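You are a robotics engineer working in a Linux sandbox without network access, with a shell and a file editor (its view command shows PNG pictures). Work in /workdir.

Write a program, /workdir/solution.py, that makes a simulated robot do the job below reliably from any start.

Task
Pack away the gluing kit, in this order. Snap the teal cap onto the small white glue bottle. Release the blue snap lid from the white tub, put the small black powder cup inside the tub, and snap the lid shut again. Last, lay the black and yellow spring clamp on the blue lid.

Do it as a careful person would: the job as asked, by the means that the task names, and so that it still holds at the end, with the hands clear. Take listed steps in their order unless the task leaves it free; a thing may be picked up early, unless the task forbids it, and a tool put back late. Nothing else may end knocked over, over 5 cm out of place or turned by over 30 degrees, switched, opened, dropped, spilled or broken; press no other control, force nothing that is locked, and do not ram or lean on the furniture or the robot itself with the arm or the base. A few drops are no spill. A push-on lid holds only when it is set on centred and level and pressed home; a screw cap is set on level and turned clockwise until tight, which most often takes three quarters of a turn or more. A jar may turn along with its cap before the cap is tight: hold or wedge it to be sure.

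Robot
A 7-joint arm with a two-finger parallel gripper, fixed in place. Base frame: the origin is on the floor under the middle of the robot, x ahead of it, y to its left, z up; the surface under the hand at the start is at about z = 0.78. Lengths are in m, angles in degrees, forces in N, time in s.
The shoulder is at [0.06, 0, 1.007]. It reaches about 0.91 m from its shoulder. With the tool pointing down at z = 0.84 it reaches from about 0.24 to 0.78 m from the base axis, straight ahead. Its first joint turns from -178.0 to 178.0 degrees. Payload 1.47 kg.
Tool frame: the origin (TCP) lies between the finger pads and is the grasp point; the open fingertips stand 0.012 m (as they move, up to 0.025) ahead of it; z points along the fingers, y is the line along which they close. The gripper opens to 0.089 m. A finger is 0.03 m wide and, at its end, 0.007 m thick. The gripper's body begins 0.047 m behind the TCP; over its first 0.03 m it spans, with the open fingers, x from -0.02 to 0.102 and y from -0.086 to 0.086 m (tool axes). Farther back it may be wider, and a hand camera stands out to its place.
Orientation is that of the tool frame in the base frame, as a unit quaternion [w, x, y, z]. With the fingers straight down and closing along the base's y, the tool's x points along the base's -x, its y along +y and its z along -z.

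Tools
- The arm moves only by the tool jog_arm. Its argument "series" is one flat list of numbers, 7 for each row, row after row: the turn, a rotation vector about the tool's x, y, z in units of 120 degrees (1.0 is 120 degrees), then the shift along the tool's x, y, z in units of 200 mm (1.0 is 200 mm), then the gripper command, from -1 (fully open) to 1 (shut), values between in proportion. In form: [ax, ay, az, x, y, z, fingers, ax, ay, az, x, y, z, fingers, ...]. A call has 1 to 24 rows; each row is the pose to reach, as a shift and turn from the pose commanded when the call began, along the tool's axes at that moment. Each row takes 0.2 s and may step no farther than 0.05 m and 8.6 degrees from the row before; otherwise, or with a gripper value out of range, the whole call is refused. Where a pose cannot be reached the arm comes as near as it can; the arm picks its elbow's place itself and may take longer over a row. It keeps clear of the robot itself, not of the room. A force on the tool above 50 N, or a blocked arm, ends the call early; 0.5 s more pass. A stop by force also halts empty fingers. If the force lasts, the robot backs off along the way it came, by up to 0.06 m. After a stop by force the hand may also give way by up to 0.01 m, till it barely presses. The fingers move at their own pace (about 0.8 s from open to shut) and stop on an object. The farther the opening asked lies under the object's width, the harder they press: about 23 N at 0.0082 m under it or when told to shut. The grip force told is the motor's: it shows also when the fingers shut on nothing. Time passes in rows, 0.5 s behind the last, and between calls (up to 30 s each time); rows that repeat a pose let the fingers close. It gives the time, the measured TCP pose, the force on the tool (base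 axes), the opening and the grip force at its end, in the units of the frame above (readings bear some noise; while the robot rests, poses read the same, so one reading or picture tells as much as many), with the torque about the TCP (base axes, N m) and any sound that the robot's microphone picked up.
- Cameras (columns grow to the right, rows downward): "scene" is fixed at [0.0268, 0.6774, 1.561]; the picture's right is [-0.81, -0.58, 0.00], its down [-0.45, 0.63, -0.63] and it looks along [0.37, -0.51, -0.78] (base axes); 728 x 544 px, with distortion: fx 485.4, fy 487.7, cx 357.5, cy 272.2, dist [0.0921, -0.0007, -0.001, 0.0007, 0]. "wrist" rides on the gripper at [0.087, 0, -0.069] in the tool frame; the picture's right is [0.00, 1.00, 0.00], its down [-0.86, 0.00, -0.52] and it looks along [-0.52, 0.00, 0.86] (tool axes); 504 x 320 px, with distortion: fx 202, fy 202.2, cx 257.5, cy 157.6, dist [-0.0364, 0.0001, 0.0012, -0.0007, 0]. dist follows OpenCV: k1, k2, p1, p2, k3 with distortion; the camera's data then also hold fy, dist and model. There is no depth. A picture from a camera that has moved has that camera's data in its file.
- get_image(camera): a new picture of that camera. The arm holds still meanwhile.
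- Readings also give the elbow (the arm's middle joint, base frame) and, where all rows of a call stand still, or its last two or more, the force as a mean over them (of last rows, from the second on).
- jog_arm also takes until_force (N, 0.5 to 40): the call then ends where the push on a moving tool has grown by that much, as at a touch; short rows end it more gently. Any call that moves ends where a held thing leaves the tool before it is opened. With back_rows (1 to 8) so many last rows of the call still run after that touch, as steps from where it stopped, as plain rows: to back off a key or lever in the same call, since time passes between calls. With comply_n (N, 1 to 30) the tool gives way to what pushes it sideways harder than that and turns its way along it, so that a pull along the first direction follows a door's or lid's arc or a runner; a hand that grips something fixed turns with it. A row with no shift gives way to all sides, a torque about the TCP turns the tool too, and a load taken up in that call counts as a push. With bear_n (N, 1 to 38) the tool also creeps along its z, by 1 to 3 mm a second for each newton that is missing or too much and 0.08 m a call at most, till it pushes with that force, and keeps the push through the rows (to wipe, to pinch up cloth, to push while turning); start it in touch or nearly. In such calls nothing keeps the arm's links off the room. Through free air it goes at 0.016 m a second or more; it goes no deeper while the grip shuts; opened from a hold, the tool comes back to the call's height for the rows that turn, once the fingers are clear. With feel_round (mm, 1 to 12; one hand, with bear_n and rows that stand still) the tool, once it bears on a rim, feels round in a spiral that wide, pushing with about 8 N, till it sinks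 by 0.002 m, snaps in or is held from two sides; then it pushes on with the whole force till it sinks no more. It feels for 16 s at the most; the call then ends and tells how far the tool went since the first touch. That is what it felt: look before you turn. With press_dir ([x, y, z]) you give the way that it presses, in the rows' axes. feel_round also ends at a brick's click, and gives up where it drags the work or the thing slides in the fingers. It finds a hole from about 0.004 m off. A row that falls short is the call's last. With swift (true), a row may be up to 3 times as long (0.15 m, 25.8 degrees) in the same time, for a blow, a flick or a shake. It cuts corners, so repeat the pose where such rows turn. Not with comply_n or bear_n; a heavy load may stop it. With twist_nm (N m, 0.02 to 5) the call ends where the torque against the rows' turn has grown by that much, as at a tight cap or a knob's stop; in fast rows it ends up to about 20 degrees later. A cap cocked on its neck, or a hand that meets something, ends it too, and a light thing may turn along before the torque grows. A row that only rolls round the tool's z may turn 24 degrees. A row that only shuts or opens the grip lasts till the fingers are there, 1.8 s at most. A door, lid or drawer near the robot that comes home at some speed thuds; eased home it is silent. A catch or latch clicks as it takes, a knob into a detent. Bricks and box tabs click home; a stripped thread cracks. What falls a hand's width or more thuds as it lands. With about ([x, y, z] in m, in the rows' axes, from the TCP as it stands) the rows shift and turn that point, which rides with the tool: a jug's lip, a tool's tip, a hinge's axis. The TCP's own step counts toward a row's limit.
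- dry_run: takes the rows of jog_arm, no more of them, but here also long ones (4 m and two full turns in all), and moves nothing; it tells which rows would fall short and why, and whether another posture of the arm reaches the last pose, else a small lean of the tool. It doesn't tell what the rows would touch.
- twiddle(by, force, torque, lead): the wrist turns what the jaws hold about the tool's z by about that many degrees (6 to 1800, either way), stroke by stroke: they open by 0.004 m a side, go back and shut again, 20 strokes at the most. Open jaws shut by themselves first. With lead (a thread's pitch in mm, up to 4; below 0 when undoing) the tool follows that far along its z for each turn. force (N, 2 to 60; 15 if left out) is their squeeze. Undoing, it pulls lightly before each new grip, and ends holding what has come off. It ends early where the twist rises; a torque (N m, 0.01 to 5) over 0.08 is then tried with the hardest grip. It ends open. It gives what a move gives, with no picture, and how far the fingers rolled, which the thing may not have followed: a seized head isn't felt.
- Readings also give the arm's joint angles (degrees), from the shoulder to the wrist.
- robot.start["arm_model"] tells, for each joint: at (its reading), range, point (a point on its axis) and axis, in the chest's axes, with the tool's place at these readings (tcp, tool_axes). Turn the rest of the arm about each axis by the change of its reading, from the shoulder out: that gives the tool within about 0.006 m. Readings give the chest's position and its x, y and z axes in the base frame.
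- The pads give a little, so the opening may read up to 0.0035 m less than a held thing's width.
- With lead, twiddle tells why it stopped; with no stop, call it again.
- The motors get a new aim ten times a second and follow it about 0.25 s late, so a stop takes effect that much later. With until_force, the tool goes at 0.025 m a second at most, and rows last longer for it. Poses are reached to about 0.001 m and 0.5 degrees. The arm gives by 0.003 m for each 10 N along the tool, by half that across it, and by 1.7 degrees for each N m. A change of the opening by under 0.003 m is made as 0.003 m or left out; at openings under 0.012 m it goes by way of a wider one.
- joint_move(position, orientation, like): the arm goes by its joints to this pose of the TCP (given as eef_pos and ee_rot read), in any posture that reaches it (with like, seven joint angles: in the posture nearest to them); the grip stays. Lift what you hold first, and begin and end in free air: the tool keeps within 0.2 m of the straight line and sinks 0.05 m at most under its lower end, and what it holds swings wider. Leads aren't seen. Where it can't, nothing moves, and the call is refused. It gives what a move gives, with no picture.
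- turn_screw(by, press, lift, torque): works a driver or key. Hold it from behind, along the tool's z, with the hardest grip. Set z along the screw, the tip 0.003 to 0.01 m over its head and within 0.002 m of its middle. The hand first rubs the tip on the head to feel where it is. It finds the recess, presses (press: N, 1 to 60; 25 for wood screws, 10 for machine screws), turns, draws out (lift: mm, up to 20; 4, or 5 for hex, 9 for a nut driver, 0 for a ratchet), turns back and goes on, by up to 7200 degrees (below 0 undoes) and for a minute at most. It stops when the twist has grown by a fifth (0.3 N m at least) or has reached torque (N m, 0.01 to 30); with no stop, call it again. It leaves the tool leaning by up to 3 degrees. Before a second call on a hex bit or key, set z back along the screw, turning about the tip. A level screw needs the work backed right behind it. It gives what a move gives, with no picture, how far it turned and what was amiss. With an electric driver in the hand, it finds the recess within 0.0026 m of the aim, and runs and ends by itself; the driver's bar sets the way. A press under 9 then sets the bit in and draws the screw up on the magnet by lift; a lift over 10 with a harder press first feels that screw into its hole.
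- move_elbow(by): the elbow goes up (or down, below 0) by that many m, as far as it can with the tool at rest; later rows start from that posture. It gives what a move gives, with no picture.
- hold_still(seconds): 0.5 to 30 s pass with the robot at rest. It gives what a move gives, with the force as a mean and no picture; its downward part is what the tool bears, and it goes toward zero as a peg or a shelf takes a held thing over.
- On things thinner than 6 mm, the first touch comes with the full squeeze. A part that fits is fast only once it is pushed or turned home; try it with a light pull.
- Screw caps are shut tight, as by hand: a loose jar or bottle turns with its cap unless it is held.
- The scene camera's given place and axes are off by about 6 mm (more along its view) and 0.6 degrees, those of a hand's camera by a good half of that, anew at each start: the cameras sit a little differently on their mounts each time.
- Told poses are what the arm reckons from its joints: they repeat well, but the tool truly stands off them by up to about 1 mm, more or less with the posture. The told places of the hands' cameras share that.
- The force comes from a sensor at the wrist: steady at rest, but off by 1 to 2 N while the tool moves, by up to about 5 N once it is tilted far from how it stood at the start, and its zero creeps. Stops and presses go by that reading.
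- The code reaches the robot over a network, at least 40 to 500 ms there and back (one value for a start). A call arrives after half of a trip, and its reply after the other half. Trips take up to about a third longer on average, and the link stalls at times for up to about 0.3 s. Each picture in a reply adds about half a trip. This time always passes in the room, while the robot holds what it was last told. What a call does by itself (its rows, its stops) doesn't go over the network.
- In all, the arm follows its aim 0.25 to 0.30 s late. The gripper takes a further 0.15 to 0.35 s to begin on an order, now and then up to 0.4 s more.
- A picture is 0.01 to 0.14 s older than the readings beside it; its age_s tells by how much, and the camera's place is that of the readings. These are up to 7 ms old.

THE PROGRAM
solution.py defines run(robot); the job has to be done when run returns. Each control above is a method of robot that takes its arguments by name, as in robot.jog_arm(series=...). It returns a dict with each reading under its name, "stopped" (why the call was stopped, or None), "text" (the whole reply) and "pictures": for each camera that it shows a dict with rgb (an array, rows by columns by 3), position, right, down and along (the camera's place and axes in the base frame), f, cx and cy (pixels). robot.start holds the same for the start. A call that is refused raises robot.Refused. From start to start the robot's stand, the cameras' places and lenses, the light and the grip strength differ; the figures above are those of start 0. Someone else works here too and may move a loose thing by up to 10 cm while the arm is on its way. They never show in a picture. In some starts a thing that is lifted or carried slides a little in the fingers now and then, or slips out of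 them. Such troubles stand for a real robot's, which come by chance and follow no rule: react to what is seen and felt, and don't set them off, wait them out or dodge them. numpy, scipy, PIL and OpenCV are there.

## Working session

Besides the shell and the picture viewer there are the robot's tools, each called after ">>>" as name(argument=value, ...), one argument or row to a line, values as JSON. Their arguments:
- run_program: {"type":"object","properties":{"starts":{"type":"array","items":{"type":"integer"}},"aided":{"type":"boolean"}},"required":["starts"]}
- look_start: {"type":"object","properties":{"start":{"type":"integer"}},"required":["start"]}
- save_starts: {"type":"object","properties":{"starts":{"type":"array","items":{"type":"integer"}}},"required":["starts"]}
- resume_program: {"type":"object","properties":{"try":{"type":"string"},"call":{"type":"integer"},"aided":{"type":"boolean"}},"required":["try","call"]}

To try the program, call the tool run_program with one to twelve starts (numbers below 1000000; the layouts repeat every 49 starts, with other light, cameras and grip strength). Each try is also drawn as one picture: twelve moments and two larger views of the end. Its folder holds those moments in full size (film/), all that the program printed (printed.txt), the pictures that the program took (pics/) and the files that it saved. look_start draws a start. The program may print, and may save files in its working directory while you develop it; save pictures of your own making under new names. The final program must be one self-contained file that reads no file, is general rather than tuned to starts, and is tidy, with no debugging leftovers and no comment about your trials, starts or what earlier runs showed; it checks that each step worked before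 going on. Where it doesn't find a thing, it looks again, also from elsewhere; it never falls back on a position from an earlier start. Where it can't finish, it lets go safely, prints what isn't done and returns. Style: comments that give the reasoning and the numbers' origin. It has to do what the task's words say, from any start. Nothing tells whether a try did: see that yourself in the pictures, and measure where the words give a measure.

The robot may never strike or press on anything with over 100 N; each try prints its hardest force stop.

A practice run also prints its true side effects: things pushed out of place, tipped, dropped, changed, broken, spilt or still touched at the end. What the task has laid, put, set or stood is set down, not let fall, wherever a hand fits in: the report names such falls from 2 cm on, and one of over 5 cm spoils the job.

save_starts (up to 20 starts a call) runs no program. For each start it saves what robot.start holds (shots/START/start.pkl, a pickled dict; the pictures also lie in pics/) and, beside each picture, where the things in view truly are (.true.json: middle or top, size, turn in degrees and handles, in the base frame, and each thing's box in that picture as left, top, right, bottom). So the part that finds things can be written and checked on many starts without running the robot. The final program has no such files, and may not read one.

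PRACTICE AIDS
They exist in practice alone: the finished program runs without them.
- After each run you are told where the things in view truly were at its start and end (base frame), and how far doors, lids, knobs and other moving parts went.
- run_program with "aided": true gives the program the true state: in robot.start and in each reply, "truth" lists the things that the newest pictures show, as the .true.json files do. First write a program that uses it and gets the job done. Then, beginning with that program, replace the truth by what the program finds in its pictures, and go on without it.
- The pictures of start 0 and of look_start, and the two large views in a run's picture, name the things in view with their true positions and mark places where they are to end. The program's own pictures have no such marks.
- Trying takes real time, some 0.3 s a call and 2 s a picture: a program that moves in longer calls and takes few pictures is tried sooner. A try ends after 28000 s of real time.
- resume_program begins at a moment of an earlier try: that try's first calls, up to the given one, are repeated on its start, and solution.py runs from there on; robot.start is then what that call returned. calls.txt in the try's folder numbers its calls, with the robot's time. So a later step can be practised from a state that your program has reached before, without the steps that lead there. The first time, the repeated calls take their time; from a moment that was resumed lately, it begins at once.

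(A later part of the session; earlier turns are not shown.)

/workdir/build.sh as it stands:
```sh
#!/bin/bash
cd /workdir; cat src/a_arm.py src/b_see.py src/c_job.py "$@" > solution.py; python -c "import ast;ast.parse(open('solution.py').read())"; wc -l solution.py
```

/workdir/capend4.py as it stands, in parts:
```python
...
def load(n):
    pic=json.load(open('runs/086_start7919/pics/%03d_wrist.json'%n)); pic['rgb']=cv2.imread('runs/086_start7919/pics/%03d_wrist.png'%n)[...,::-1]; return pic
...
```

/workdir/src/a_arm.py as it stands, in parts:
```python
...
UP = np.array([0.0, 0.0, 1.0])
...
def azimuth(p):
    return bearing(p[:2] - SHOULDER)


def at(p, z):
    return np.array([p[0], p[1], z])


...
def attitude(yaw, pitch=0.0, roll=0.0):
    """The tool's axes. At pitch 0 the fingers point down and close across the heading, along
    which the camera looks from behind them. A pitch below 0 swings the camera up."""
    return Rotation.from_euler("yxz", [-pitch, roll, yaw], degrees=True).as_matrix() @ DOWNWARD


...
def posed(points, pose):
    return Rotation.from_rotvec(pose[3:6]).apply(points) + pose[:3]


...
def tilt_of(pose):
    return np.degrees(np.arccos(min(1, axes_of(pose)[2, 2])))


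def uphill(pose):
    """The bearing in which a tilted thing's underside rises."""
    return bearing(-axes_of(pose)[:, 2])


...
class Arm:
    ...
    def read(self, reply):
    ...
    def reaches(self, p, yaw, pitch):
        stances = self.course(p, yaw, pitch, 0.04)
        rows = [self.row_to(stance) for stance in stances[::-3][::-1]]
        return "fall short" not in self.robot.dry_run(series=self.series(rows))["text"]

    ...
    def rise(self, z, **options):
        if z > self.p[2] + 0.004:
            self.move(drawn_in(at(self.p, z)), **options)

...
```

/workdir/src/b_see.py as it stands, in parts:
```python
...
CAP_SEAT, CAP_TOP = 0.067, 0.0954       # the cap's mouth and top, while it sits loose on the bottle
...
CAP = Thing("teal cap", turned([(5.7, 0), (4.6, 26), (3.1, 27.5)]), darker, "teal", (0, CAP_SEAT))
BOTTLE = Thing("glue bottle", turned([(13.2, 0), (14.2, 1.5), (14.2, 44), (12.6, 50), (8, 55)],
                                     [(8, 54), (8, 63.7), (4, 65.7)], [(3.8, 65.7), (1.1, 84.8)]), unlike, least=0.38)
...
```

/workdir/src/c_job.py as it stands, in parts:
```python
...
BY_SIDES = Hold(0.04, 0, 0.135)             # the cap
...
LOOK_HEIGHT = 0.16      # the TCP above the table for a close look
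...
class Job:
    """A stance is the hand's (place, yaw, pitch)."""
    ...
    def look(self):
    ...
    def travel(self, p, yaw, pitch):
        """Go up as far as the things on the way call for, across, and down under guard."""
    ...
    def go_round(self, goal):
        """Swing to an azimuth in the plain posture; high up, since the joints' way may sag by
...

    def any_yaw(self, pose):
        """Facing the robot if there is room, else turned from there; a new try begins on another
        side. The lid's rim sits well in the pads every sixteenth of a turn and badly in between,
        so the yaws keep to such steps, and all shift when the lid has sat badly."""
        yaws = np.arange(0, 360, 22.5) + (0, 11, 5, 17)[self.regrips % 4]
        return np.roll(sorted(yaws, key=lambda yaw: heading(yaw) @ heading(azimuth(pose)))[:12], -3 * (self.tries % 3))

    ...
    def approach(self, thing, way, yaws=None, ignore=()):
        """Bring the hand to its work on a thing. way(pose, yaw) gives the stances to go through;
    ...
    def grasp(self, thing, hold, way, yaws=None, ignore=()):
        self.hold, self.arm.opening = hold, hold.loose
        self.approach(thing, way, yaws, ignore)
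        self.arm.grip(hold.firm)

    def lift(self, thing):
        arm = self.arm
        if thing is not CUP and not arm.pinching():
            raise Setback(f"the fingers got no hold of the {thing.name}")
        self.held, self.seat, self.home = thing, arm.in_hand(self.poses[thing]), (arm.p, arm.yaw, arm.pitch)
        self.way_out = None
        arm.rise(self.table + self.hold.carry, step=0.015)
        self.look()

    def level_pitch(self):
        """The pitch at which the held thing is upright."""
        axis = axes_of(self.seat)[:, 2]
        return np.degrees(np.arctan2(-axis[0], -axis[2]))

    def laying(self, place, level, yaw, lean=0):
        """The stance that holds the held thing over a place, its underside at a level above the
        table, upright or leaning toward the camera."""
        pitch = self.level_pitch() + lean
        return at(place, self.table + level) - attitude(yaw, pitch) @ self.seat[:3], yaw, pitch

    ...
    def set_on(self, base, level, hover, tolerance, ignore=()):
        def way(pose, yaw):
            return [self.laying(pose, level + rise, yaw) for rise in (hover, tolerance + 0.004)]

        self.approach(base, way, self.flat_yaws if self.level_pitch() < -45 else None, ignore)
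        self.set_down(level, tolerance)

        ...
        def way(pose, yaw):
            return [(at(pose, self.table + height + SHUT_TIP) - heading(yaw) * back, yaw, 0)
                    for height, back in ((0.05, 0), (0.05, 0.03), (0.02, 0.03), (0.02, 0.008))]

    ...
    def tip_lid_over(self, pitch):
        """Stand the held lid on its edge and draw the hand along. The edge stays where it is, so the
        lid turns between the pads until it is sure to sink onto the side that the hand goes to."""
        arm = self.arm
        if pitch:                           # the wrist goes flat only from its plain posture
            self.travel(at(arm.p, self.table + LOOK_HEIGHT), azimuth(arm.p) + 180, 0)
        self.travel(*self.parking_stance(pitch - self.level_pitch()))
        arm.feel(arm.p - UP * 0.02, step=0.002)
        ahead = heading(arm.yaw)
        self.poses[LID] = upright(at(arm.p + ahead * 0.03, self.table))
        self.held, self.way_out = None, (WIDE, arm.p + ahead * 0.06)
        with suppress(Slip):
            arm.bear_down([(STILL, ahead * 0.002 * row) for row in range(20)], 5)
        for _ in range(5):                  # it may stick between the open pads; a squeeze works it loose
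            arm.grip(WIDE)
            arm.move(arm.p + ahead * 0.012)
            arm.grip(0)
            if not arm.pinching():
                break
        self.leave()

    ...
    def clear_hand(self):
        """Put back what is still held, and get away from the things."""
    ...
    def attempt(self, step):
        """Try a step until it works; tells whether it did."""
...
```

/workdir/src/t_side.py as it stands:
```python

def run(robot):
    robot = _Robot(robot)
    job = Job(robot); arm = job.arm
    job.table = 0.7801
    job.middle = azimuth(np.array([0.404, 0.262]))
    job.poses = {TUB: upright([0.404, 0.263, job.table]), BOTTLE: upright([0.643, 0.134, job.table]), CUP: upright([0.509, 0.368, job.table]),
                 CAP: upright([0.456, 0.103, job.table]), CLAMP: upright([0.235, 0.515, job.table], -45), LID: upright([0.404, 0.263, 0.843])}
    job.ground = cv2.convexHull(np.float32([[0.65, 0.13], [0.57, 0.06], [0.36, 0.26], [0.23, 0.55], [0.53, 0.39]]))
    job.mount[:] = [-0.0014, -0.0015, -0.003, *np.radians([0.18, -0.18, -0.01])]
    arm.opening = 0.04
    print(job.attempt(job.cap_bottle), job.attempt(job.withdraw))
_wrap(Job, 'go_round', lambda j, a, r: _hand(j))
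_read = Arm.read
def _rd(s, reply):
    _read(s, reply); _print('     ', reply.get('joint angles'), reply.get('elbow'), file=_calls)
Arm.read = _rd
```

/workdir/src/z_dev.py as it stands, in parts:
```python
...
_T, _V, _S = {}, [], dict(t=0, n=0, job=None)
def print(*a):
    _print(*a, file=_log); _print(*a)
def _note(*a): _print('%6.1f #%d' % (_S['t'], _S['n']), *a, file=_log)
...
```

```bash
cd /workdir && d=runs/095_start7919; grep -v "get_image\|dry_run" $d/calls.log | tail -n +2 | paste - - | cut -c1-200 | sed -n 19,62p; cut -c1-200 $d/log.txt | sed -n 24,50p
```

```text
#28 483.7 jog_arm 17 {} [0.6583, 0.0633, 0.9153] F [0.1, -1.5, 0.5] w 0.0133 	      [11.9, 66.9, -45.3, 25.8, -133.7, -83.8, 152.0] [0.346, 0.022, 1.088]
#29 486.3 jog_arm 11 {} [0.4901, 0.0936, 0.9146] F [0.4, -1.5, 0.5] w 0.0133 	      [61.1, 73.1, -100.1, 100.6, -108.1, -94.6, 175.2] [0.239, 0.2179, 1.1011]
#30 487.2 jog_arm 6 {} [0.4894, 0.0924, 0.9262] F [0.2, -1.2, 0.2] w 0.0133 	      [60.8, 72.2, -100.9, 99.6, -109.1, -95.5, 175.4] [0.24, 0.216, 1.106]
#31 488.1 jog_arm 6 {} [0.4883, 0.0909, 0.9373] F [0.0, -1.3, 0.3] w 0.0133 	      [61.2, 69.7, -100.8, 99.4, -111.1, -94.6, 175.3] [0.236, 0.213, 1.118]
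#33 490.9 jog_arm 8 {} [0.4899, 0.0931, 1.1006] F [0.0, -1.3, -0.1] w 0.0133 	      [22.2, 27.8, -18.5, 58.6, -171.4, -94.7, 173.9] [0.2338, 0.053, 1.2431]
#34 491.9 jog_arm 10 {} [0.4867, 0.0947, 1.1007] F [0.1, -1.4, 0.3] w 0.0133 	      [26.9, 27.8, -26.5, 60.0, -168.0, -94.7, 176.5] [0.229, 0.06, 1.2439]
#35 492.8 jog_arm 9 {} [0.4846, 0.0942, 1.1008] F [0.2, -0.9, 0.4] w 0.0133 	      [29.7, 27.8, -31.2, 61.1, -166.0, -94.6, 176.5] [0.2269, 0.0642, 1.2451]
#37 494.0 jog_arm 2 {} [0.4897, 0.0963, 1.1006] F [0.1, -1.4, 0.4] w 0.0133 	      [28.5, 29.0, -30.0, 58.9, -165.9, -95.2, 170.6] [0.232, 0.064, 1.2411]
#38 495.1 jog_arm 10 {} [0.4862, 0.0961, 1.1003] F [0.2, -1.2, 0.4] w 0.0133 	      [31.2, 28.5, -34.1, 60.8, -164.4, -94.7, 176.5] [0.2269, 0.067, 1.244]
#39 496.1 jog_arm 9 {} [0.4842, 0.0969, 1.1004] F [0.3, -1.2, 0.5] w 0.0133 	      [33.8, 28.6, -38.3, 61.7, -162.7, -94.7, 176.4] [0.2251, 0.071, 1.2442]
#41 497.6 jog_arm 3 {} [0.4886, 0.0977, 1.1002] F [0.1, -1.2, 0.3] w 0.0133 	      [28.7, 28.7, -29.8, 59.3, -166.1, -94.9, 170.8] [0.2308, 0.0641, 1.242]
#42 498.6 jog_arm 10 {} [0.4839, 0.0982, 1.1012] F [-0.1, -1.2, 0.3] w 0.0133 	      [35.3, 29.1, -41.0, 61.7, -161.4, -95.0, 175.2] [0.2241, 0.074, 1.2439]
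#43 499.5 jog_arm 9 {} [0.4817, 0.0989, 1.1011] F [0.2, -1.2, 0.4] w 0.0133 	      [36.0, 28.5, -41.3, 62.6, -161.6, -94.6, 176.3] [0.222, 0.075, 1.2459]
#45 500.9 jog_arm 3 {} [0.4892, 0.1001, 1.1011] F [-0.2, -1.3, 0.5] w 0.0133 	      [26.5, 28.3, -24.9, 58.8, -168.4, -94.8, 172.2] [0.232, 0.0612, 1.2419]
#46 502.0 jog_arm 10 {} [0.4846, 0.0999, 1.1007] F [-0.1, -1.3, 0.4] w 0.0133 	      [31.9, 28.2, -34.2, 61.1, -164.6, -94.5, 176.5] [0.2262, 0.068, 1.2449]
#47 502.9 jog_arm 9 {} [0.4837, 0.0996, 1.1001] F [0.1, -1.2, 0.5] w 0.0133 	      [34.4, 28.6, -38.6, 61.8, -162.5, -94.7, 176.5] [0.224, 0.073, 1.244]
#49 504.3 jog_arm 3 {} [0.4879, 0.1011, 1.1012] F [0.1, -1.3, 0.4] w 0.0133 	      [27.6, 28.3, -26.6, 59.2, -167.7, -94.8, 171.6] [0.231, 0.063, 1.243]
#50 505.4 jog_arm 10 {} [0.484, 0.1007, 1.1009] F [0.1, -1.2, 0.4] w 0.0133 	      [32.6, 28.4, -35.3, 61.1, -164.0, -94.7, 176.5] [0.225, 0.0702, 1.244]
#51 506.3 jog_arm 9 {} [0.4821, 0.1007, 1.1012] F [0.0, -1.3, 0.5] w 0.0133 	      [35.0, 28.3, -39.2, 62.2, -162.5, -94.6, 176.5] [0.2219, 0.0731, 1.2461]
#53 507.7 jog_arm 3 {} [0.4876, 0.1027, 1.1012] F [0.0, -1.4, 0.2] w 0.0133 	      [27.7, 28.2, -26.3, 59.2, -167.8, -94.7, 171.9] [0.2297, 0.063, 1.2429]
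#54 508.8 jog_arm 10 {} [0.4844, 0.1021, 1.0993] F [0.3, -1.0, 0.3] w 0.0133 	      [32.5, 28.2, -34.5, 61.4, -164.5, -94.3, 176.5] [0.2248, 0.07, 1.2451]
#55 509.7 jog_arm 9 {} [0.4825, 0.1016, 1.1005] F [0.0, -1.3, 0.4] w 0.0133 	      [34.4, 28.2, -37.7, 62.1, -163.2, -94.4, 176.5] [0.2229, 0.072, 1.2461]
#57 511.1 jog_arm 3 {} [0.488, 0.1028, 1.101] F [-0.1, -1.3, 0.3] w 0.0133 	      [25.0, 28.0, -21.4, 58.7, -170.1, -94.7, 173.7] [0.2319, 0.0589, 1.2428]
#58 512.2 jog_arm 10 {} [0.4845, 0.1024, 1.1005] F [0.2, -1.3, 0.3] w 0.0133 	      [28.5, 27.6, -27.2, 60.5, -167.8, -94.4, 176.5] [0.2271, 0.0639, 1.2451]
#59 513.3 jog_arm 9 {} [0.4835, 0.1031, 1.101] F [-0.3, -1.1, 0.6] w 0.0 stopped in row 2: the held thing left the tool; the commande	      [31.5, 27.9, -32.4, 61.1, -165.4, -94.5, 176.5] [0.225, 0.06
#60 514.6 jog_arm 3 {} [0.4358, 0.0517, 1.1004] F [0.1, -1.0, 0.3] w 0.0 	      [43.4, 15.2, -46.6, 81.0, -169.0, -88.6, 163.6] [0.1669, 0.0491, 1.2798]
#61 521.9 jog_arm 18 {'until_force': 6} [0.4365, 0.052, 0.9406] F [-0.1, -0.9, 0.5] w 0.0 	      [61.1, 26.9, -70.8, 106.6, -152.4, -66.8, 146.9] [0.1751, 0.1059, 1.26]
#63 523.6 jog_arm 4 {} [0.4169, 0.1292, 0.9405] F [-0.1, -1.0, 0.3] w 0.0 	      [77.5, 31.8, -79.1, 108.1, -146.2, -68.6, 152.6] [0.1461, 0.1481, 1.251]
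#65 525.9 jog_arm 3 {} [0.4494, 0.1767, 0.9399] F [-0.2, -0.7, 0.4] w 0.0 	      [69.6, 39.9, -71.3, 94.9, -141.0, -74.7, 152.4] [0.177, 0.171, 1.221]
#67 527.7 jog_arm 4 {} [0.4764, 0.1005, 0.9403] F [0.2, -1.0, 0.4] w 0.0 	      [58.7, 39.2, -70.7, 95.0, -141.6, -74.0, 141.4] [0.2049, 0.144, 1.2232]
#69 530.2 jog_arm 5 {} [0.5868, 0.1579, 0.9418] F [0.1, -1.0, 0.6] w 0.0 	      [24.3, 65.3, -47.0, 26.3, -137.9, -95.3, 172.3] [0.332, 0.081, 1.0972]
#70 531.1 jog_arm 2 {} [0.5869, 0.1579, 0.9419] F [-0.2, -1.1, 0.6] w 0.0 	      [24.4, 65.2, -47.0, 26.4, -137.9, -95.3, 172.2] [0.332, 0.081, 1.0972]
#71 532.0 jog_arm 2 {} [0.5874, 0.1587, 0.9408] F [-0.1, -1.2, 0.4] w 0.0 	      [24.2, 65.6, -47.3, 25.6, -137.4, -95.4, 172.5] [0.333, 0.08, 1.0949]
#73 533.1 jog_arm 3 {} [0.5968, 0.1307, 0.9428] F [-0.1, -1.2, 0.4] w 0.0 	      [21.8, 64.8, -47.6, 27.2, -137.4, -94.6, 169.3] [0.3349, 0.068, 1.1002]
#74 534.0 jog_arm 5 {} [0.5955, 0.1298, 0.9526] F [-0.1, -1.0, 0.7] w 0.0 	      [21.9, 63.8, -47.9, 27.4, -137.5, -95.0, 169.2] [0.3329, 0.0681, 1.1049]
#75 535.9 jog_arm 6 {} [0.4875, 0.104, 1.1001] F [0.3, -0.5, 0.7] w 0.0 	      [41.6, 31.3, -52.9, 62.9, -154.8, -94.7, 163.4] [0.222, 0.088, 1.241]
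#76 541.0 joint_move 0 {} [0.4875, 0.1048, 1.0996] F [-0.1, -1.0, 0.5] w 0.0 	      [16.0, -7.2, -2.0, 103.0, -0.4, 84.2, 0.5] [0.0751, 0.0029, 1.3042]
#77 542.2 jog_arm 2 {} [0.4757, 0.1005, 1.0995] F [0.3, -1.1, 0.6] w 0.0 	      [16.2, -9.5, -2.3, 105.5, -0.5, 84.1, -5.0] [0.064, -0.0011, 1.3049]
#78 549.5 jog_arm 17 {'until_force': 6} [0.4756, 0.1008, 0.9407] F [0.2, -0.9, 0.5] w 0.0 	      [15.7, -6.2, -2.2, 128.3, 0.2, 57.9, -5.5] [0.0799, 0.0039, 1.3041]
#80 551.7 jog_arm 3 {} [0.4498, 0.1755, 0.9406] F [0.0, -1.1, 0.4] w 0.0 	      [20.2, -6.6, 4.0, 128.8, 0.4, 57.4, 5.2] [0.0759, 0.0101, 1.304]
#82 555.0 jog_arm 5 {} [0.5957, 0.1658, 0.9401] F [0.0, -1.2, 0.6] w 0.0 	      [16.4, 18.8, 1.0, 97.2, -0.4, 64.3, 3.9] [0.1981, 0.041, 1.2681]
#84 556.7 jog_arm 4 {} [0.6131, 0.0853, 0.9398] F [0.2, -1.0, 0.4] w 0.0 	      [10.3, 18.2, -1.7, 98.1, 0.6, 63.5, -4.3] [0.1999, 0.0241, 1.2689]
#86 558.8 jog_arm 5 {} [0.4755, 0.1016, 0.9402] F [0.0, -0.9, 0.3] w 0.04 	      [12.8, -6.1, 1.0, 128.2, 0.0, 58.0, -5.3] [0.0809, 0.0061, 1.304]
#88 560.4 jog_arm 3 {} [0.4497, 0.1764, 0.9407] F [0.0, -1.2, 0.6] w 0.04 	      [17.3, -6.1, 6.9, 128.1, 0.8, 58.2, 4.7] [0.078, 0.0119, 1.3041]
Setback: the arm can't reach the place
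 513.3 #59 SOUND ['heard: thud', 'stopped in row 2: the held thing left the tool; the commanded pose is now the measured one'] stopped in row 2: the held thing left the tool; the commanded pose is now
Setback: the held thing slipped out of the fingers
 513.3 #59 leave 
 523.6 #64   search teal cap v8 score 0.67 [ 0.501  0.151  0.786  1.201 -1.066  0.   ]  0.7s
 527.7 #68   search teal cap v10 score 0.66 [ 0.5    0.151  0.786  1.226 -1.037  0.   ]  0.6s
Setback: the arm can't reach the place
 541.0 #76 go_round p [0.4875 0.1048 0.3195] yaw 194(180) pitch 0.0 w 0.0000 f 23
 551.7 #81   search teal cap v13 score 0.65 [ 0.5    0.152  0.786  1.229 -1.033  0.   ]  0.6s
 556.7 #85   search glue bottle v15 score 0.77 [0.644 0.134 0.78  0.    0.    0.   ]  0.2s
 560.4 #89   search teal cap v17 score 0.65 [ 0.501  0.152  0.786  1.226 -1.037  0.   ]  0.6s
 572.2 #94   confirm teal cap edged 0.80 seen 1.00 rel 1.00 
 576.4 #96 approach teal cap  | p [0.4894 0.1384 0.0254] yaw 50(32) pitch -0.2 w 0.0400 f 0
 579.3 #98 grip 0 -> w 0.0133 f 28.0
 581.7 #100 check_grip teal cap seat [-17.7  -0.1  20. ] pitch -92.2 
 586.8 #102 check_grip teal cap seat [-17.7  -0.1  20. ] pitch -92.2 
 589.3 #104 check_grip teal cap seat [-18.6  -1.   18.2] pitch -92.5 
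 589.3 #104   search glue bottle v21 score 0.75 [0.644 0.134 0.78  0.    0.    0.   ]  0.2s
 595.9 #108 check_grip teal cap seat [-18.6  -1.   18.2] pitch -92.5 
 595.9 #108   confirm glue bottle edged 0.91 seen 0.19 rel 1.00 
 599.1 #110 approach glue bottle  | p [0.6421 0.1152 0.0931] yaw 263(252) pitch -92.6 w 0.0133 f 28
 602.4 #112 touch the teal cap off -0.2 mm
 605.3 #114 grip 0.04 -> w 0.0400 f 0.1
 606.9 #115 leave 
 612.8 #119   search teal cap v24 score 0.76 [0.644 0.134 0.847 0.    0.    0.   ]  0.6s
 617.5 #123   confirm teal cap edged 0.88 seen 0.66 rel 1.00 
 618.8 #124 approach teal cap  | p [0.6442 0.1341 0.1351] yaw 157(144) pitch 0.1 w 0.0000 f 23
```

```bash
cd /workdir && python - <<'E'
p='src/c_job.py'; s=open(p).read()
s=s.replace('''    def any_yaw(self, pose):
''','''    def square_up(self):
        """Face the robot before the hand goes flat: from other yaws the wrist may flip on the way."""
        self.travel(at(self.arm.p, self.table + LOOK_HEIGHT), azimuth(self.arm.p) + 180, 0)

    def any_yaw(self, pose):
''')
s=s.replace('''        if pitch:                           # the wrist goes flat only from its plain posture
            self.travel(at(arm.p, self.table + LOOK_HEIGHT), azimuth(arm.p) + 180, 0)
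''','''        if pitch:
            self.square_up()
''')
s=s.replace('''        self.approach(base, way, self.flat_yaws if self.level_pitch() < -45 else None, ignore)
''','''        flat = self.level_pitch() < -45
        if flat:
            self.square_up()
        self.approach(base, way, self.flat_yaws if flat else None, ignore)
''')
s=s.replace('''            arm.rise(self.table + self.hold.carry, step=0.015)
            self.travel(p + UP * 0.025, yaw, pitch)
''','''            arm.rise(self.table + self.hold.carry, step=0.015)
            if not arm.pitch < -45 and not arm.reaches(p, yaw, pitch):      # same place, as the hand is turned now
                p, yaw = p + (attitude(yaw, pitch) - attitude(arm.yaw, pitch)) @ self.seat[:3], arm.yaw
            self.travel(p + UP * 0.025, yaw, pitch)
''')
s=s.replace("if not arm.pitch < -45 and not arm.reaches(p, yaw, pitch):      #","if not arm.reaches(p, yaw, pitch):          # then to the")
open(p,'w').write(s)
s=open('src/t_wound.py').read()
s+='''
Job.square_up = lambda self: None
'''
open('src/t_wound2.py','w').write(s)
E
sed -n '/def clear_hand/,/def attempt/p' src/c_job.py; ./build.sh src/z_dev.py src/t_wound2.py
```

```text
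    def clear_hand(self):
        """Put back what is still held, and get away from the things."""
        arm = self.arm
        if self.held:
            p, yaw, pitch = self.home
            arm.rise(self.table + self.hold.carry, step=0.015)
            if not arm.reaches(p, yaw, pitch):          # then to the same place, as the hand is turned now
                p, yaw = p + (attitude(yaw, pitch) - attitude(arm.yaw, pitch)) @ self.seat[:3], arm.yaw
            self.travel(p + UP * 0.025, yaw, pitch)
            arm.feel(p - UP * 0.008)
            self.way_out = arm.opening, p
        if self.way_out:
            self.leave()

    def attempt(self, step):
1408 solution.py
```

>>> resume_program(
  try="089_start7919",
  call=263,
)

```text
start 7919: the program ran to its end; ended at 696 s after 166 calls; force stops 0; side effects: none; picture: runs/096_start7919/film.png
truly, at the start (base frame, m): instant glue bottle middle [0.643, 0.134, 0.823], turned -45.0 degrees; soda tub middle [0.403, 0.262, 0.815], turned -45.0 degrees; small powder cup middle [0.509, 0.368, 0.796], turned -45.0 degrees; spring clamp middle [0.25, 0.531, 0.792], turned -45.0 degrees; tub lid middle [0.403, 0.262, 0.848], turned -45.0 degrees; pipe lamp body middle [0.459, 0.543, 0.836], turned -69.0 degrees; marked pipe middle [0.24, 0.707, 0.848], turned -45.0 degrees
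truly, at the end (base frame, m): instant glue bottle middle [0.644, 0.132, 0.823], turned -45.0 degrees; soda tub middle [0.405, 0.262, 0.815], turned -45.0 degrees; small powder cup middle [0.507, 0.367, 0.796], turned -45.0 degrees; spring clamp middle [0.25, 0.531, 0.792], turned -45.0 degrees; tub lid middle [0.405, 0.262, 0.848], turned -45.0 degrees; glue cap middle [0.644, 0.132, 0.86], turned 149.0 degrees; teaspoon middle [0.739, 0.223, 0.787], turned 37.0 degrees; paper sheet middle [0.923, 0.074, 0.78], its own corners [[0.743, 0.102, 0.78], [0.957, -0.104, 0.78], [1.103, 0.047, 0.78], [0.889, 0.253, 0.78]], 100% lying open
truly, parts that move: kitchen scale tare button slides from 0 (shut) to 2 (open) mm: -0 at the start, -0 to -0 on the way, -0 at the end
Setback: the hand met something on its way
Setback: the teal cap is not at the height it should be
True True
```

```bash
cd /workdir && d=$(ls -d runs/* | tail -1); cut -c1-200 $d/log.txt | head -34; grep -v "get_image\|dry_run" $d/calls.log | tail -n +2 | paste - - | cut -c1-200 | sed -n 14,36p
```

```text
 445.0 #6   search glue bottle v1 score 0.76 [0.644 0.134 0.78  0.    0.    0.   ]  0.2s
 448.8 #10   search teal cap v3 score 0.77 [0.446 0.114 0.786 1.21  1.055 0.   ]  0.7s
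 457.3 #14   confirm teal cap edged 0.91 seen 1.00 rel 1.00 
 461.5 #16 approach teal cap  | p [0.4581 0.1009 0.0257] yaw 131(117) pitch 0.1 w 0.0396 f 0
 464.3 #18 grip 0 -> w 0.0133 f 27.6
 466.8 #20 check_grip teal cap seat [-18.1   0.3  20.2] pitch -91.9 
 478.8 #26 check_grip teal cap seat [-18.1   0.3  20.2] pitch -91.9 
 478.8 #26   confirm glue bottle edged 0.80 seen 0.12 rel 0.91 
 489.1 #35   ! approach Setback('the hand met something on its way') p [0.6374 0.1135 0.107 ] yaw 262(251) pitch -91.7 w 0.0133 f 28
Setback: the hand met something on its way
 507.1 #44 grip 0.04 -> w 0.0400 f 0.0
 509.4 #45 leave 
 513.8 #49   search teal cap v8 score 0.76 [0.445 0.116 0.786 1.215 1.05  0.   ]  0.6s
 518.4 #53   search glue bottle v10 score 0.77 [0.643 0.134 0.78  0.    0.    0.   ]  0.2s
 523.2 #57   search teal cap v12 score 0.75 [0.445 0.116 0.786 1.211 1.055 0.   ]  0.7s
 532.8 #62   confirm teal cap edged 0.91 seen 1.00 rel 1.00 
 537.0 #64 approach teal cap  | p [0.4573 0.1018 0.0258] yaw 131(117) pitch -0.2 w 0.0400 f 0
 539.7 #66 grip 0 -> w 0.0133 f 27.9
 542.2 #68 check_grip teal cap seat [-18.5  -0.2  20.3] pitch -92.2 
 545.2 #70 check_grip teal cap seat [-21.3  -0.2  18.5] pitch -94.8 
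 548.5 #72 check_grip teal cap seat [-21.3  -0.2  18.5] pitch -94.8 
 548.5 #72   search glue bottle v16 score 0.75 [0.643 0.134 0.78  0.    0.    0.   ]  0.3s
 555.5 #76 check_grip teal cap seat [-21.3  -0.2  18.5] pitch -94.8 
 555.5 #76   confirm glue bottle edged 0.80 seen 0.15 rel 0.94 
 558.9 #78 approach glue bottle  | p [0.6417 0.1531 0.0949] yaw 93(78) pitch -94.6 w 0.0127 f 28
 563.2 #81   ! touch Setback('the teal cap is not at the height it should be') p [0.6406 0.1521 0.0909] yaw 93(78) pitch -94.5 w 0.0127 f 28
Setback: the teal cap is not at the height it should be
 580.2 #90 grip 0.04 -> w 0.0400 f 0.0
 582.5 #91 leave 
 587.9 #93 go_round p [0.1642 0.4279 0.3202] yaw 256(180) pitch 0.2 w 0.0400 f 0
 612.3 #112   search teal cap v26 score 0.76 [0.444 0.117 0.786 1.209 1.056 0.   ]  0.6s
 616.7 #116   search glue bottle v28 score 0.76 [0.644 0.134 0.78  0.    0.    0.   ]  0.2s
 620.6 #120   search teal cap v30 score 0.75 [0.444 0.117 0.786 1.218 1.046 0.   ]  0.6s
 629.1 #124   confirm teal cap edged 0.90 seen 1.00 rel 1.00 
#22 473.7 jog_arm 23 {} [0.6398, 0.1131, 0.9149] F [0.3, -1.8, 0.4] w 0.0133 	      [-21.9, 94.0, 51.5, 25.5, -142.2, -84.9, 70.4] [0.3439, -0.07, 0.9541]
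#23 476.2 jog_arm 4 {'until_force': 6} [0.639, 0.1145, 0.8919] F [0.4, -1.9, 0.5] w 0.0133 	      [-15.5, 93.3, 14.3, 24.9, -104.9, -92.1, 62.9] [0.343, -0.0651, 0.939]
#24 477.1 jog_arm 2 {'until_force': 6} [0.639, 0.1145, 0.892] F [0.6, -1.9, 0.5] w 0.0133 	      [-15.5, 93.3, 14.3, 24.9, -104.9, -92.1, 62.9] [0.343, -0.0651, 0.939]
#25 478.8 jog_arm 2 {'until_force': 6} [0.6393, 0.1117, 0.8916] F [0.6, -1.7, 0.2] w 0.0133 	      [-14.0, 89.8, 4.0, 31.1, -95.4, -94.1, 59.3] [0.345, -0.067, 0.9559]
#27 479.9 jog_arm 2 {} [0.6393, 0.1117, 0.8916] F [0.5, -1.8, 0.3] w 0.0133 	      [-14.0, 89.8, 4.1, 31.1, -95.4, -94.1, 59.3] [0.3448, -0.0669, 0.955]
#28 481.2 jog_arm 2 {} [0.6388, 0.1139, 0.8918] F [0.5, -2.0, 0.8] w 0.0133 	      [-13.6, 92.3, 4.2, 26.2, -95.0, -94.5, 61.6] [0.343, -0.065, 0.943]
#29 482.0 jog_arm 2 {} [0.6388, 0.1139, 0.8919] F [0.3, -2.0, 0.7] w 0.0133 	      [-13.6, 92.3, 4.2, 26.2, -95.0, -94.5, 61.6] [0.343, -0.065, 0.943]
#30 483.1 jog_arm 6 {'until_force': 2.5} [0.6373, 0.1139, 0.8887] F [0.4, -1.8, 0.6] w 0.0133 	      [-13.7, 89.3, 3.4, 33.1, -94.6, -94.4, 57.6] [0.346, -0.0658, 0.9581]
#31 484.4 jog_arm 6 {'until_force': 2.5} [0.6361, 0.1134, 0.8836] F [0.3, -1.8, 0.7] w 0.0133 	      [-13.4, 94.2, 3.4, 24.1, -94.3, -94.9, 61.6] [0.341, -0.0638, 0.9332]
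#32 485.6 jog_arm 5 {'until_force': 2.5} [0.6366, 0.1134, 0.8867] F [0.3, -1.9, 0.8] w 0.0133 stopped in row 3: the force on the tool changed by as much a	      [-13.6, 91.0, 3.5, 30.0, -94.7, -94.6, 
#33 486.7 jog_arm 5 {'until_force': 3.0} [0.6364, 0.1135, 0.8862] F [0.5, -1.9, 0.9] w 0.0133 	      [-13.6, 91.6, 3.5, 29.0, -94.6, -94.6, 58.2] [0.3439, -0.065, 0.947]
#34 487.8 jog_arm 5 {'until_force': 3.0} [0.6363, 0.114, 0.8853] F [0.2, -1.9, 0.5] w 0.0133 	      [-13.6, 91.2, 3.3, 29.7, -94.7, -94.6, 58.1] [0.3439, -0.0661, 0.9481]
#35 489.1 jog_arm 5 {'until_force': 3.0} [0.6374, 0.1135, 0.8871] F [0.3, -1.8, -0.5] w 0.0133 stopped in row 3: the arm was blocked; the commanded pose is	      [-13.7, 90.0, 3.4, 32.0, -94.6, -94.3,
#36 490.3 jog_arm 3 {} [0.6377, 0.1132, 0.9135] F [0.3, -2.0, 0.4] w 0.0133 	      [-14.1, 81.8, 3.3, 43.6, -94.6, -93.9, 55.1] [0.3489, -0.0691, 0.9971]
#38 495.8 jog_arm 23 {} [0.4582, 0.101, 0.9133] F [0.1, -1.3, 0.2] w 0.0133 	      [-46.1, -14.2, 58.2, 134.0, 14.8, 54.4, 51.4] [0.0611, 0.063, 1.2982]
#39 500.0 jog_arm 10 {'until_force': 6} [0.4582, 0.1, 0.8301] F [0.1, -1.3, 0.3] w 0.0133 	      [-49.4, 4.1, 63.2, 139.9, -5.1, 38.3, 66.5] [0.1238, -0.0029, 1.298]
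#40 501.1 jog_arm 2 {'until_force': 6} [0.4581, 0.101, 0.8312] F [-0.1, -1.3, 0.5] w 0.0133 	      [-49.0, 3.8, 63.1, 139.8, -5.6, 38.6, 67.8] [0.1241, -0.002, 1.2979]
#41 503.5 jog_arm 10 {'until_force': 2.5} [0.4583, 0.1013, 0.805] F [-0.4, -1.3, 1.4] w 0.0133 stopped in row 9: the force on the tool changed by as much a	      [-46.9, 11.4, 60.2, 140.2, -17.4, 35.3
#42 504.5 jog_arm 3 {'until_force': 3.0} [0.4583, 0.1013, 0.805] F [-0.1, -1.5, 1.4] w 0.0133 stopped in row 2: the force on the tool changed by as much a	      [-46.8, 11.4, 60.1, 140.2, -17.4, 35.3,
#43 505.8 jog_arm 1 {} [0.4583, 0.1013, 0.805] F [0.1, -1.3, 0.4] w 0.04 	      [-46.8, 11.4, 60.1, 140.3, -17.4, 35.3, 76.4] [0.1499, -0.0301, 1.289]
#44 507.1 jog_arm 3 {} [0.4583, 0.1013, 0.805] F [0.0, -1.3, 0.6] w 0.04 	      [-46.8, 11.4, 60.1, 140.2, -17.3, 35.3, 76.4] [0.1499, -0.0301, 1.289]
#45 509.4 jog_arm 8 {} [0.4581, 0.1016, 0.9404] F [-0.2, -1.3, 0.3] w 0.04 	      [-47.4, -18.3, 57.9, 131.1, 17.8, 60.1, 49.3] [0.0479, 0.0782, 1.2941]
#46 512.1 jog_arm 10 {} [0.4187, 0.0639, 0.9396] F [0.0, -1.1, 0.2] w 0.04 	      [-31.0, -23.9, 38.0, 140.1, 16.9, 60.1, -20.7] [0.007, 0.0691, 1.2919]
```

```bash
cd /workdir && python - <<'E'
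s=open('src/t_side.py').read()
s=s.replace("    print(job.attempt(job.cap_bottle), job.attempt(job.withdraw))","""    job.go_round(job.middle)
    def way(pose, yaw):
        p = at(posed([0, 0, 0.018], pose), pose[2] + (0.038 if tilt_of(pose) < 60 else 0.02))
        return [(p + UP * rise, yaw, 0) for rise in (0.037, 0)]
    def yaws(pose):
        return job.any_yaw(pose) if tilt_of(pose) < 60 else [uphill(pose)]
    def tell():
        job.look()
        _note('TRUE centre', np.round(arm.axes.T @ (np.array(_T['glue cap']['centre']) - arm.p) * 1e3, 1), 'EST', np.round(posed([0, 0, 0.014], job.seat) * 1e3, 1), 'tilt', _T['glue cap']['tilt'], 'pitch %.0f w %.4f' % (arm.pitch, arm.width))
    def step():
        job.grasp(CAP, BY_SIDES, way, yaws); job.lift(CAP); tell()
        job.square_up(); tell()
        job.travel(*job.laying(job.poses[BOTTLE], CAP_SEAT + 0.035, azimuth(job.poses[BOTTLE]) + 110)); tell()
        job.clear_hand()
    for _ in range(6):
        job.attempt(step)""")
open('src/t_slide.py','w').write(s)
E
./build.sh src/z_dev.py src/t_slide.py
```

```text
1416 solution.py
```

>>> resume_program(
  try="089_start7919",
  call=263,
  aided=true,
)

```text
start 7919: the program ran to its end; ended at 873 s after 252 calls; force stops 0; side effects: none; picture: runs/097_start7919/film.png
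truly, at the start (base frame, m): instant glue bottle middle [0.643, 0.134, 0.823], turned -45.0 degrees; soda tub middle [0.403, 0.262, 0.815], turned -45.0 degrees; small powder cup middle [0.509, 0.368, 0.796], turned -45.0 degrees; spring clamp middle [0.25, 0.531, 0.792], turned -45.0 degrees; tub lid middle [0.403, 0.262, 0.848], turned -45.0 degrees; pipe lamp body middle [0.459, 0.543, 0.836], turned -69.0 degrees; marked pipe middle [0.24, 0.707, 0.848], turned -45.0 degrees
truly, at the end (base frame, m): instant glue bottle middle [0.643, 0.134, 0.823], turned -45.0 degrees; soda tub middle [0.393, 0.25, 0.815], turned -44.0 degrees; small powder cup middle [0.509, 0.368, 0.796], turned -45.0 degrees; spring clamp middle [0.25, 0.531, 0.792], turned -45.0 degrees; tub lid middle [0.393, 0.25, 0.848], turned -42.0 degrees; glue cap middle [0.477, 0.122, 0.786], turned -145.0 degrees; teaspoon middle [0.739, 0.223, 0.787], turned 37.0 degrees; pipe lamp body middle [0.459, 0.543, 0.836], turned -69.0 degrees
truly, parts that move: kitchen scale tare button slides from 0 (shut) to 2 (open) mm: -0 at the start, -0 to -0 on the way, -0 at the end
Setback: the held thing slipped out of the fingers
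Setback: the held thing slipped out of the fingers
```

```bash
cd /workdir && d=$(ls -d runs/* | tail -1); grep "TRUE\|Setback" $d/log.txt | cut -c1-200
```

```text
 473.6 #18 TRUE centre [-3.   0.2 20.4] EST [-3.8  0.1 21.5] tilt 92 pitch -0 w 0.0133
Setback: the held thing slipped out of the fingers
 504.6 #39 TRUE centre [-3.3  0.1 19.3] EST [-4.1  0.3 20.4] tilt 91 pitch -0 w 0.0133
 510.6 #42 TRUE centre [-3.4 -0.5 18.5] EST [-4.1  0.3 20.4] tilt 92 pitch -0 w 0.0133
 517.5 #45 TRUE centre [-3.   0.3 19.2] EST [-4.1  0.3 20.4] tilt 1 pitch -92 w 0.0133
 561.9 #69 TRUE centre [-3.6  0.3 19.6] EST [-3.9  0.4 20.6] tilt 92 pitch -0 w 0.0133
 568.1 #72 TRUE centre [-3.6 -0.  18.8] EST [-4.9 -0.6 20.3] tilt 91 pitch -0 w 0.0133
 575.1 #75 TRUE centre [-4.2  0.6 19.1] EST [-4.9 -0.6 20.3] tilt 1 pitch -92 w 0.0133
Setback: the held thing slipped out of the fingers
 609.0 #95 TRUE centre [-4.2  0.2 19.4] EST [-4.   0.3 20.8] tilt 92 pitch 0 w 0.0133
 615.3 #98 TRUE centre [-4.1  0.1 19. ] EST [-4.   0.3 20.8] tilt 92 pitch 0 w 0.0133
 628.4 #106 TRUE centre [-5.4  0.3 18.2] EST [-6.4 -0.1 18.9] tilt 1 pitch -92 w 0.0127
 671.1 #132 TRUE centre [-2.8 -0.3 19.2] EST [-3.9  0.4 20.6] tilt 92 pitch -0 w 0.0133
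 675.5 #135 TRUE centre [-3.  -0.1 19. ] EST [-3.9  0.4 20.6] tilt 92 pitch 0 w 0.0133
 684.6 #140 TRUE centre [-4.8 -0.1 17.8] EST [-4.6 -0.5 18.2] tilt 0 pitch -92 w 0.0133
 730.2 #168 TRUE centre [-3.5  0.3 19.3] EST [-4.1  0.4 20.9] tilt 92 pitch -0 w 0.0133
 734.7 #171 TRUE centre [-2.9  0.2 19.8] EST [-3.3 -0.7 20.1] tilt 92 pitch -0 w 0.0133
 744.0 #176 TRUE centre [-3.   0.3 19.1] EST [-3.3 -0.1 19.4] tilt 1 pitch -93 w 0.0133
 785.8 #201 TRUE centre [-4.   1.  18.6] EST [-4.7  0.2 18.9] tilt 92 pitch -0 w 0.0133
 790.3 #204 TRUE centre [-4.3  0.1 17.4] EST [-4.7  0.2 18.9] tilt 92 pitch -0 w 0.0133
 799.4 #209 TRUE centre [-4.8  0.5 17.6] EST [-6.4 -0.3 18.9] tilt 1 pitch -92 w 0.0127
 843.0 #236 TRUE centre [-2.6  0.5 19.2] EST [-3.7  0.4 21.1] tilt 92 pitch 0 w 0.0133
 847.5 #239 TRUE centre [-2.6  0.7 19.1] EST [-3.7  0.4 21.1] tilt 91 pitch 0 w 0.0133
 854.4 #242 TRUE centre [-2.7  0.4 19.5] EST [-3.7  0.4 21.1] tilt 0 pitch -91 w 0.0133
```

```bash
cd /workdir && python - <<'E'
import json
V=json.load(open('runs/097_start7919/views.json')); last=None
for v in V:
    t=v['T'].get('soda tub',{}).get('centre'); 
    if t!=last: print(v['name'],t,[round(x,3) for x in v['p']],round(v['yaw']),round(v['pitch']),v['held']); last=t
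E
grep -n " leave " runs/097_start7919/log.txt | cut -c1-230
```

```text
v000 [0.404, 0.263, 0.815] [0.407, 0.132, 0.94] 194 0 None
v027 [0.403, 0.261, 0.815] [0.632, 0.152, 0.905] 123 -92 teal cap
v028 [0.402, 0.258, 0.815] [0.444, 0.08, 0.94] 198 0 None
v034 [0.4, 0.258, 0.815] [0.632, 0.153, 0.904] 123 -92 teal cap
v035 [0.399, 0.257, 0.815] [0.444, 0.082, 0.94] 198 0 None
v041 [0.395, 0.254, 0.815] [0.632, 0.152, 0.902] 123 -93 teal cap
v042 [0.395, 0.252, 0.815] [0.444, 0.082, 0.939] 198 0 None
v048 [0.394, 0.251, 0.815] [0.633, 0.15, 0.901] 123 -92 teal cap
v049 [0.393, 0.25, 0.815] [0.444, 0.084, 0.94] 198 0 None
11: 478.1 #20 leave tle [0.643, 0.134, 0.823] t0 tub [0.404, 0.263, 0.815] t0 cup [0.509, 0.368, 0.796] t0 amp [0.25, 0.531, 0.792] t2 lid [0.404, 0.263, 0.848] t0 cap [0.471, 0.106, 0.796] t35
25: 535.8 #54 leave tle [0.643, 0.134, 0.823] t0 tub [0.404, 0.263, 0.815] t0 cup [0.509, 0.368, 0.796] t0 amp [0.25, 0.531, 0.792] t2 lid [0.404, 0.263, 0.848] t0 cap [0.468, 0.096, 0.786] t91
39: 581.7 #79 leave tle [0.643, 0.134, 0.823] t0 tub [0.404, 0.263, 0.815] t0 cup [0.509, 0.368, 0.796] t0 amp [0.25, 0.531, 0.792] t2 lid [0.404, 0.263, 0.848] t0 cap [0.454, 0.136, 0.786] t91
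53: 648.1 #117 leave tle [0.643, 0.134, 0.823] t0 tub [0.402, 0.258, 0.815] t0 cup [0.509, 0.368, 0.796] t0 amp [0.25, 0.531, 0.792] t2 lid [0.402, 0.258, 0.848] t0 cap [0.477, 0.119, 0.786] t91
66: 704.6 #151 leave tle [0.643, 0.134, 0.823] t0 tub [0.399, 0.257, 0.815] t0 cup [0.509, 0.368, 0.796] t0 amp [0.25, 0.531, 0.792] t2 lid [0.399, 0.257, 0.848] t0 cap [0.477, 0.12, 0.786] t91
79: 762.8 #186 leave tle [0.643, 0.134, 0.823] t0 tub [0.395, 0.252, 0.815] t0 cup [0.509, 0.368, 0.796] t0 amp [0.25, 0.531, 0.792] t2 lid [0.395, 0.252, 0.848] t0 cap [0.477, 0.12, 0.786] t91
92: 818.2 #219 leave tle [0.643, 0.134, 0.823] t0 tub [0.393, 0.25, 0.815] t0 cup [0.509, 0.368, 0.796] t0 amp [0.25, 0.531, 0.792] t2 lid [0.393, 0.25, 0.848] t0 cap [0.476, 0.122, 0.786] t91
105: 873.3 #252 leave tle [0.643, 0.134, 0.823] t0 tub [0.393, 0.25, 0.815] t0 cup [0.509, 0.368, 0.796] t0 amp [0.25, 0.531, 0.792] t2 lid [0.393, 0.25, 0.848] t0 cap [0.477, 0.122, 0.786] t91
```

```bash
cd /workdir && ./build.sh && awk 'length>120{print FILENAME": "FNR}' solution.py; diff solution_085.py solution.py; rm -rf src_bak_089; cp solution.py solution_098.py; cp -r src src_bak_098
```

```text
1294 solution.py
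38a39,42
> class Short(Setback):
>     """A place is out of the arm's reach, at least in its present posture."""
> 
> 
205c209
<                 raise Setback("the arm can't reach the place")
---
>                 raise Short("the arm can't reach the place")
545a550,568
> def lying_cap_guesses(views, near, radius):
>     """Poses of the cap on its side, its axis 5.5 mm up, from the shape of each teal patch. Edges
>     alone may take to its shadow, and hardly tell the mouth from the top, which is 2 mm narrower."""
>     found = []
>     for spot in np.vstack([view.on_level(view.spots("teal", 4), near[2] + 0.0055) for view in views]):
>         grid = spot + np.mgrid[-45:46, -45:46, :1].reshape(3, -1).T * 0.0005
>         teal, seen = sum(sample(np.dstack([view.colour["teal"] * view.open, view.open]), view.project(grid)).T
>                          for view in views)
>         patch = grid[teal > 0.5 * seen]
>         if len(patch) > 400 and apart(spot, near) < radius:         # a third of the cap's 280 square mm
>             middle = patch.mean(0)
>             axis = np.linalg.svd(patch - middle, full_matrices=False)[2][0]
>             along = (patch - middle) @ axis
>             axis *= -1 if along[np.abs(np.abs(along) - 0.0075) < 0.003].sum() > 0 else 1      # toward the top
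>             pose = np.array([*(middle - axis * 0.013), *heading(bearing(axis) + 90) * np.radians(92)])
>             found.append((scores(views, CAP, pose)[0], pose))
>     return found
> 
> 
576,578c599,600
<     if thing is CAP and fit[0] < 0.6:       # it may lie on its side, its axis 5.5 mm up
<         lying = [np.array([*(near + UP * 0.0055), *heading(yaw) * np.radians(92)]) for yaw in range(0, 360, 15)]
<         fit = best_fit(views, thing, guesses + [guess for pose in lying for guess in sweep(few, thing, pose, radius)])
---
>     if thing is CAP and fit[0] < 0.6:       # it may lie on its side
>         fit = max(fit, best_fit(views, thing, lying_cap_guesses(views, near, radius)), key=lambda fit: fit[0])
751a774,785
>     def cap_on_head(self):
>         """A cap that fell may stand on its head, with nearly the same outline. Against the table
>         around it, its dark hollow then reads about 0.15 in green, where its top would read 0.75."""
>         def green(view, radius):
>             ring = np.array([heading(turn) * radius + UP * 0.0275 for turn in range(0, 360, 20)])
>             return np.median(sample(view.rgb[..., 1], view.project(self.poses[CAP][:3] + ring)))
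> 
>         self.locate(CAP)
>         if self.raised(CAP) or tilt_of(self.poses[CAP]) > 60:
>             return False
>         return np.mean([green(view, 0.0015) / green(view, 0.02) for view in self.views[CAP]]) < 0.4
> 
801,802c835,843
<         self.arm.rise(self.table + 0.32)
<         start = azimuth(self.arm.p)
---
>         def high(turn):
>             return at(SHOULDER, self.table + 0.32) + heading(turn) * 0.44
> 
>         arm, start = self.arm, azimuth(self.arm.p)
>         try:
>             arm.rise(high(start)[2])
>         except Short:                       # an arm that has wound itself up only rises nearer the shoulder
>             with suppress(Short):
>                 arm.move(high(start))
804c845,849
<             self.arm.swing(at(SHOULDER, self.table + 0.32) + heading(turn) * 0.44, turn + 180)
---
>             arm.swing(high(turn), turn + 180)
> 
>     def square_up(self):
>         """Face the robot before the hand goes flat: from other yaws the wrist may flip on the way."""
>         self.travel(at(self.arm.p, self.table + LOOK_HEIGHT), azimuth(self.arm.p) + 180, 0)
837c882
<                 raise Setback(f"the {thing.name} is out of reach")
---
>                 raise Short(f"the {thing.name} is out of reach")
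919c964,967
<         self.approach(base, way, self.flat_yaws if self.level_pitch() < -45 else None, ignore)
---
>         flat = self.level_pitch() < -45
>         if flat:
>             self.square_up()
>         self.approach(base, way, self.flat_yaws if flat else None, ignore)
937a986,998
>     def tip_cap_over(self):
>         """Nudge it onto its side with the shut fingertips, 20 mm up, toward the middle of the work."""
>         def way(pose, yaw):
>             return [(at(pose, self.table + height + SHUT_TIP) - heading(yaw) * back, yaw, 0)
>                     for height, back in ((0.05, 0), (0.05, 0.03), (0.02, 0.03), (0.02, 0.008))]
> 
>         def yaws(pose):
>             return [bearing(self.poses[TUB] - pose) + turn for turn in (0, -40, 40, -80, 80)]
> 
>         self.arm.opening = 0
>         self.approach(CAP, way, yaws)
>         self.leave()
> 
1021,1022c1082,1083
<         if pitch:                           # the wrist goes flat only from its plain posture
<             self.travel(at(arm.p, self.table + LOOK_HEIGHT), azimuth(arm.p) + 180, 0)
---
>         if pitch:
>             self.square_up()
1109a1171,1174
>             if self.tries and self.cap_on_head():
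>                 self.tip_cap_over()
>                 if self.cap_on_head():
>                     raise Setback("the teal cap stands on its head")
1186a1252,1253
>             if not arm.reaches(p, yaw, pitch):          # then to the same place, as the hand is turned now
>                 p, yaw = p + (attitude(yaw, pitch) - attitude(arm.yaw, pitch)) @ self.seat[:3], arm.yaw
1194a1262
>         fell_short = False
1197c1265,1269
<                 self.clear_hand()
---
>                 with suppress(Short):
>                     self.clear_hand()
>                 if fell_short or self.held or self.way_out:     # the arm may have wound itself up
>                     self.go_round(azimuth(self.arm.p))
>                     self.clear_hand()
1203a1276
>                 fell_short = isinstance(setback, Short)
```

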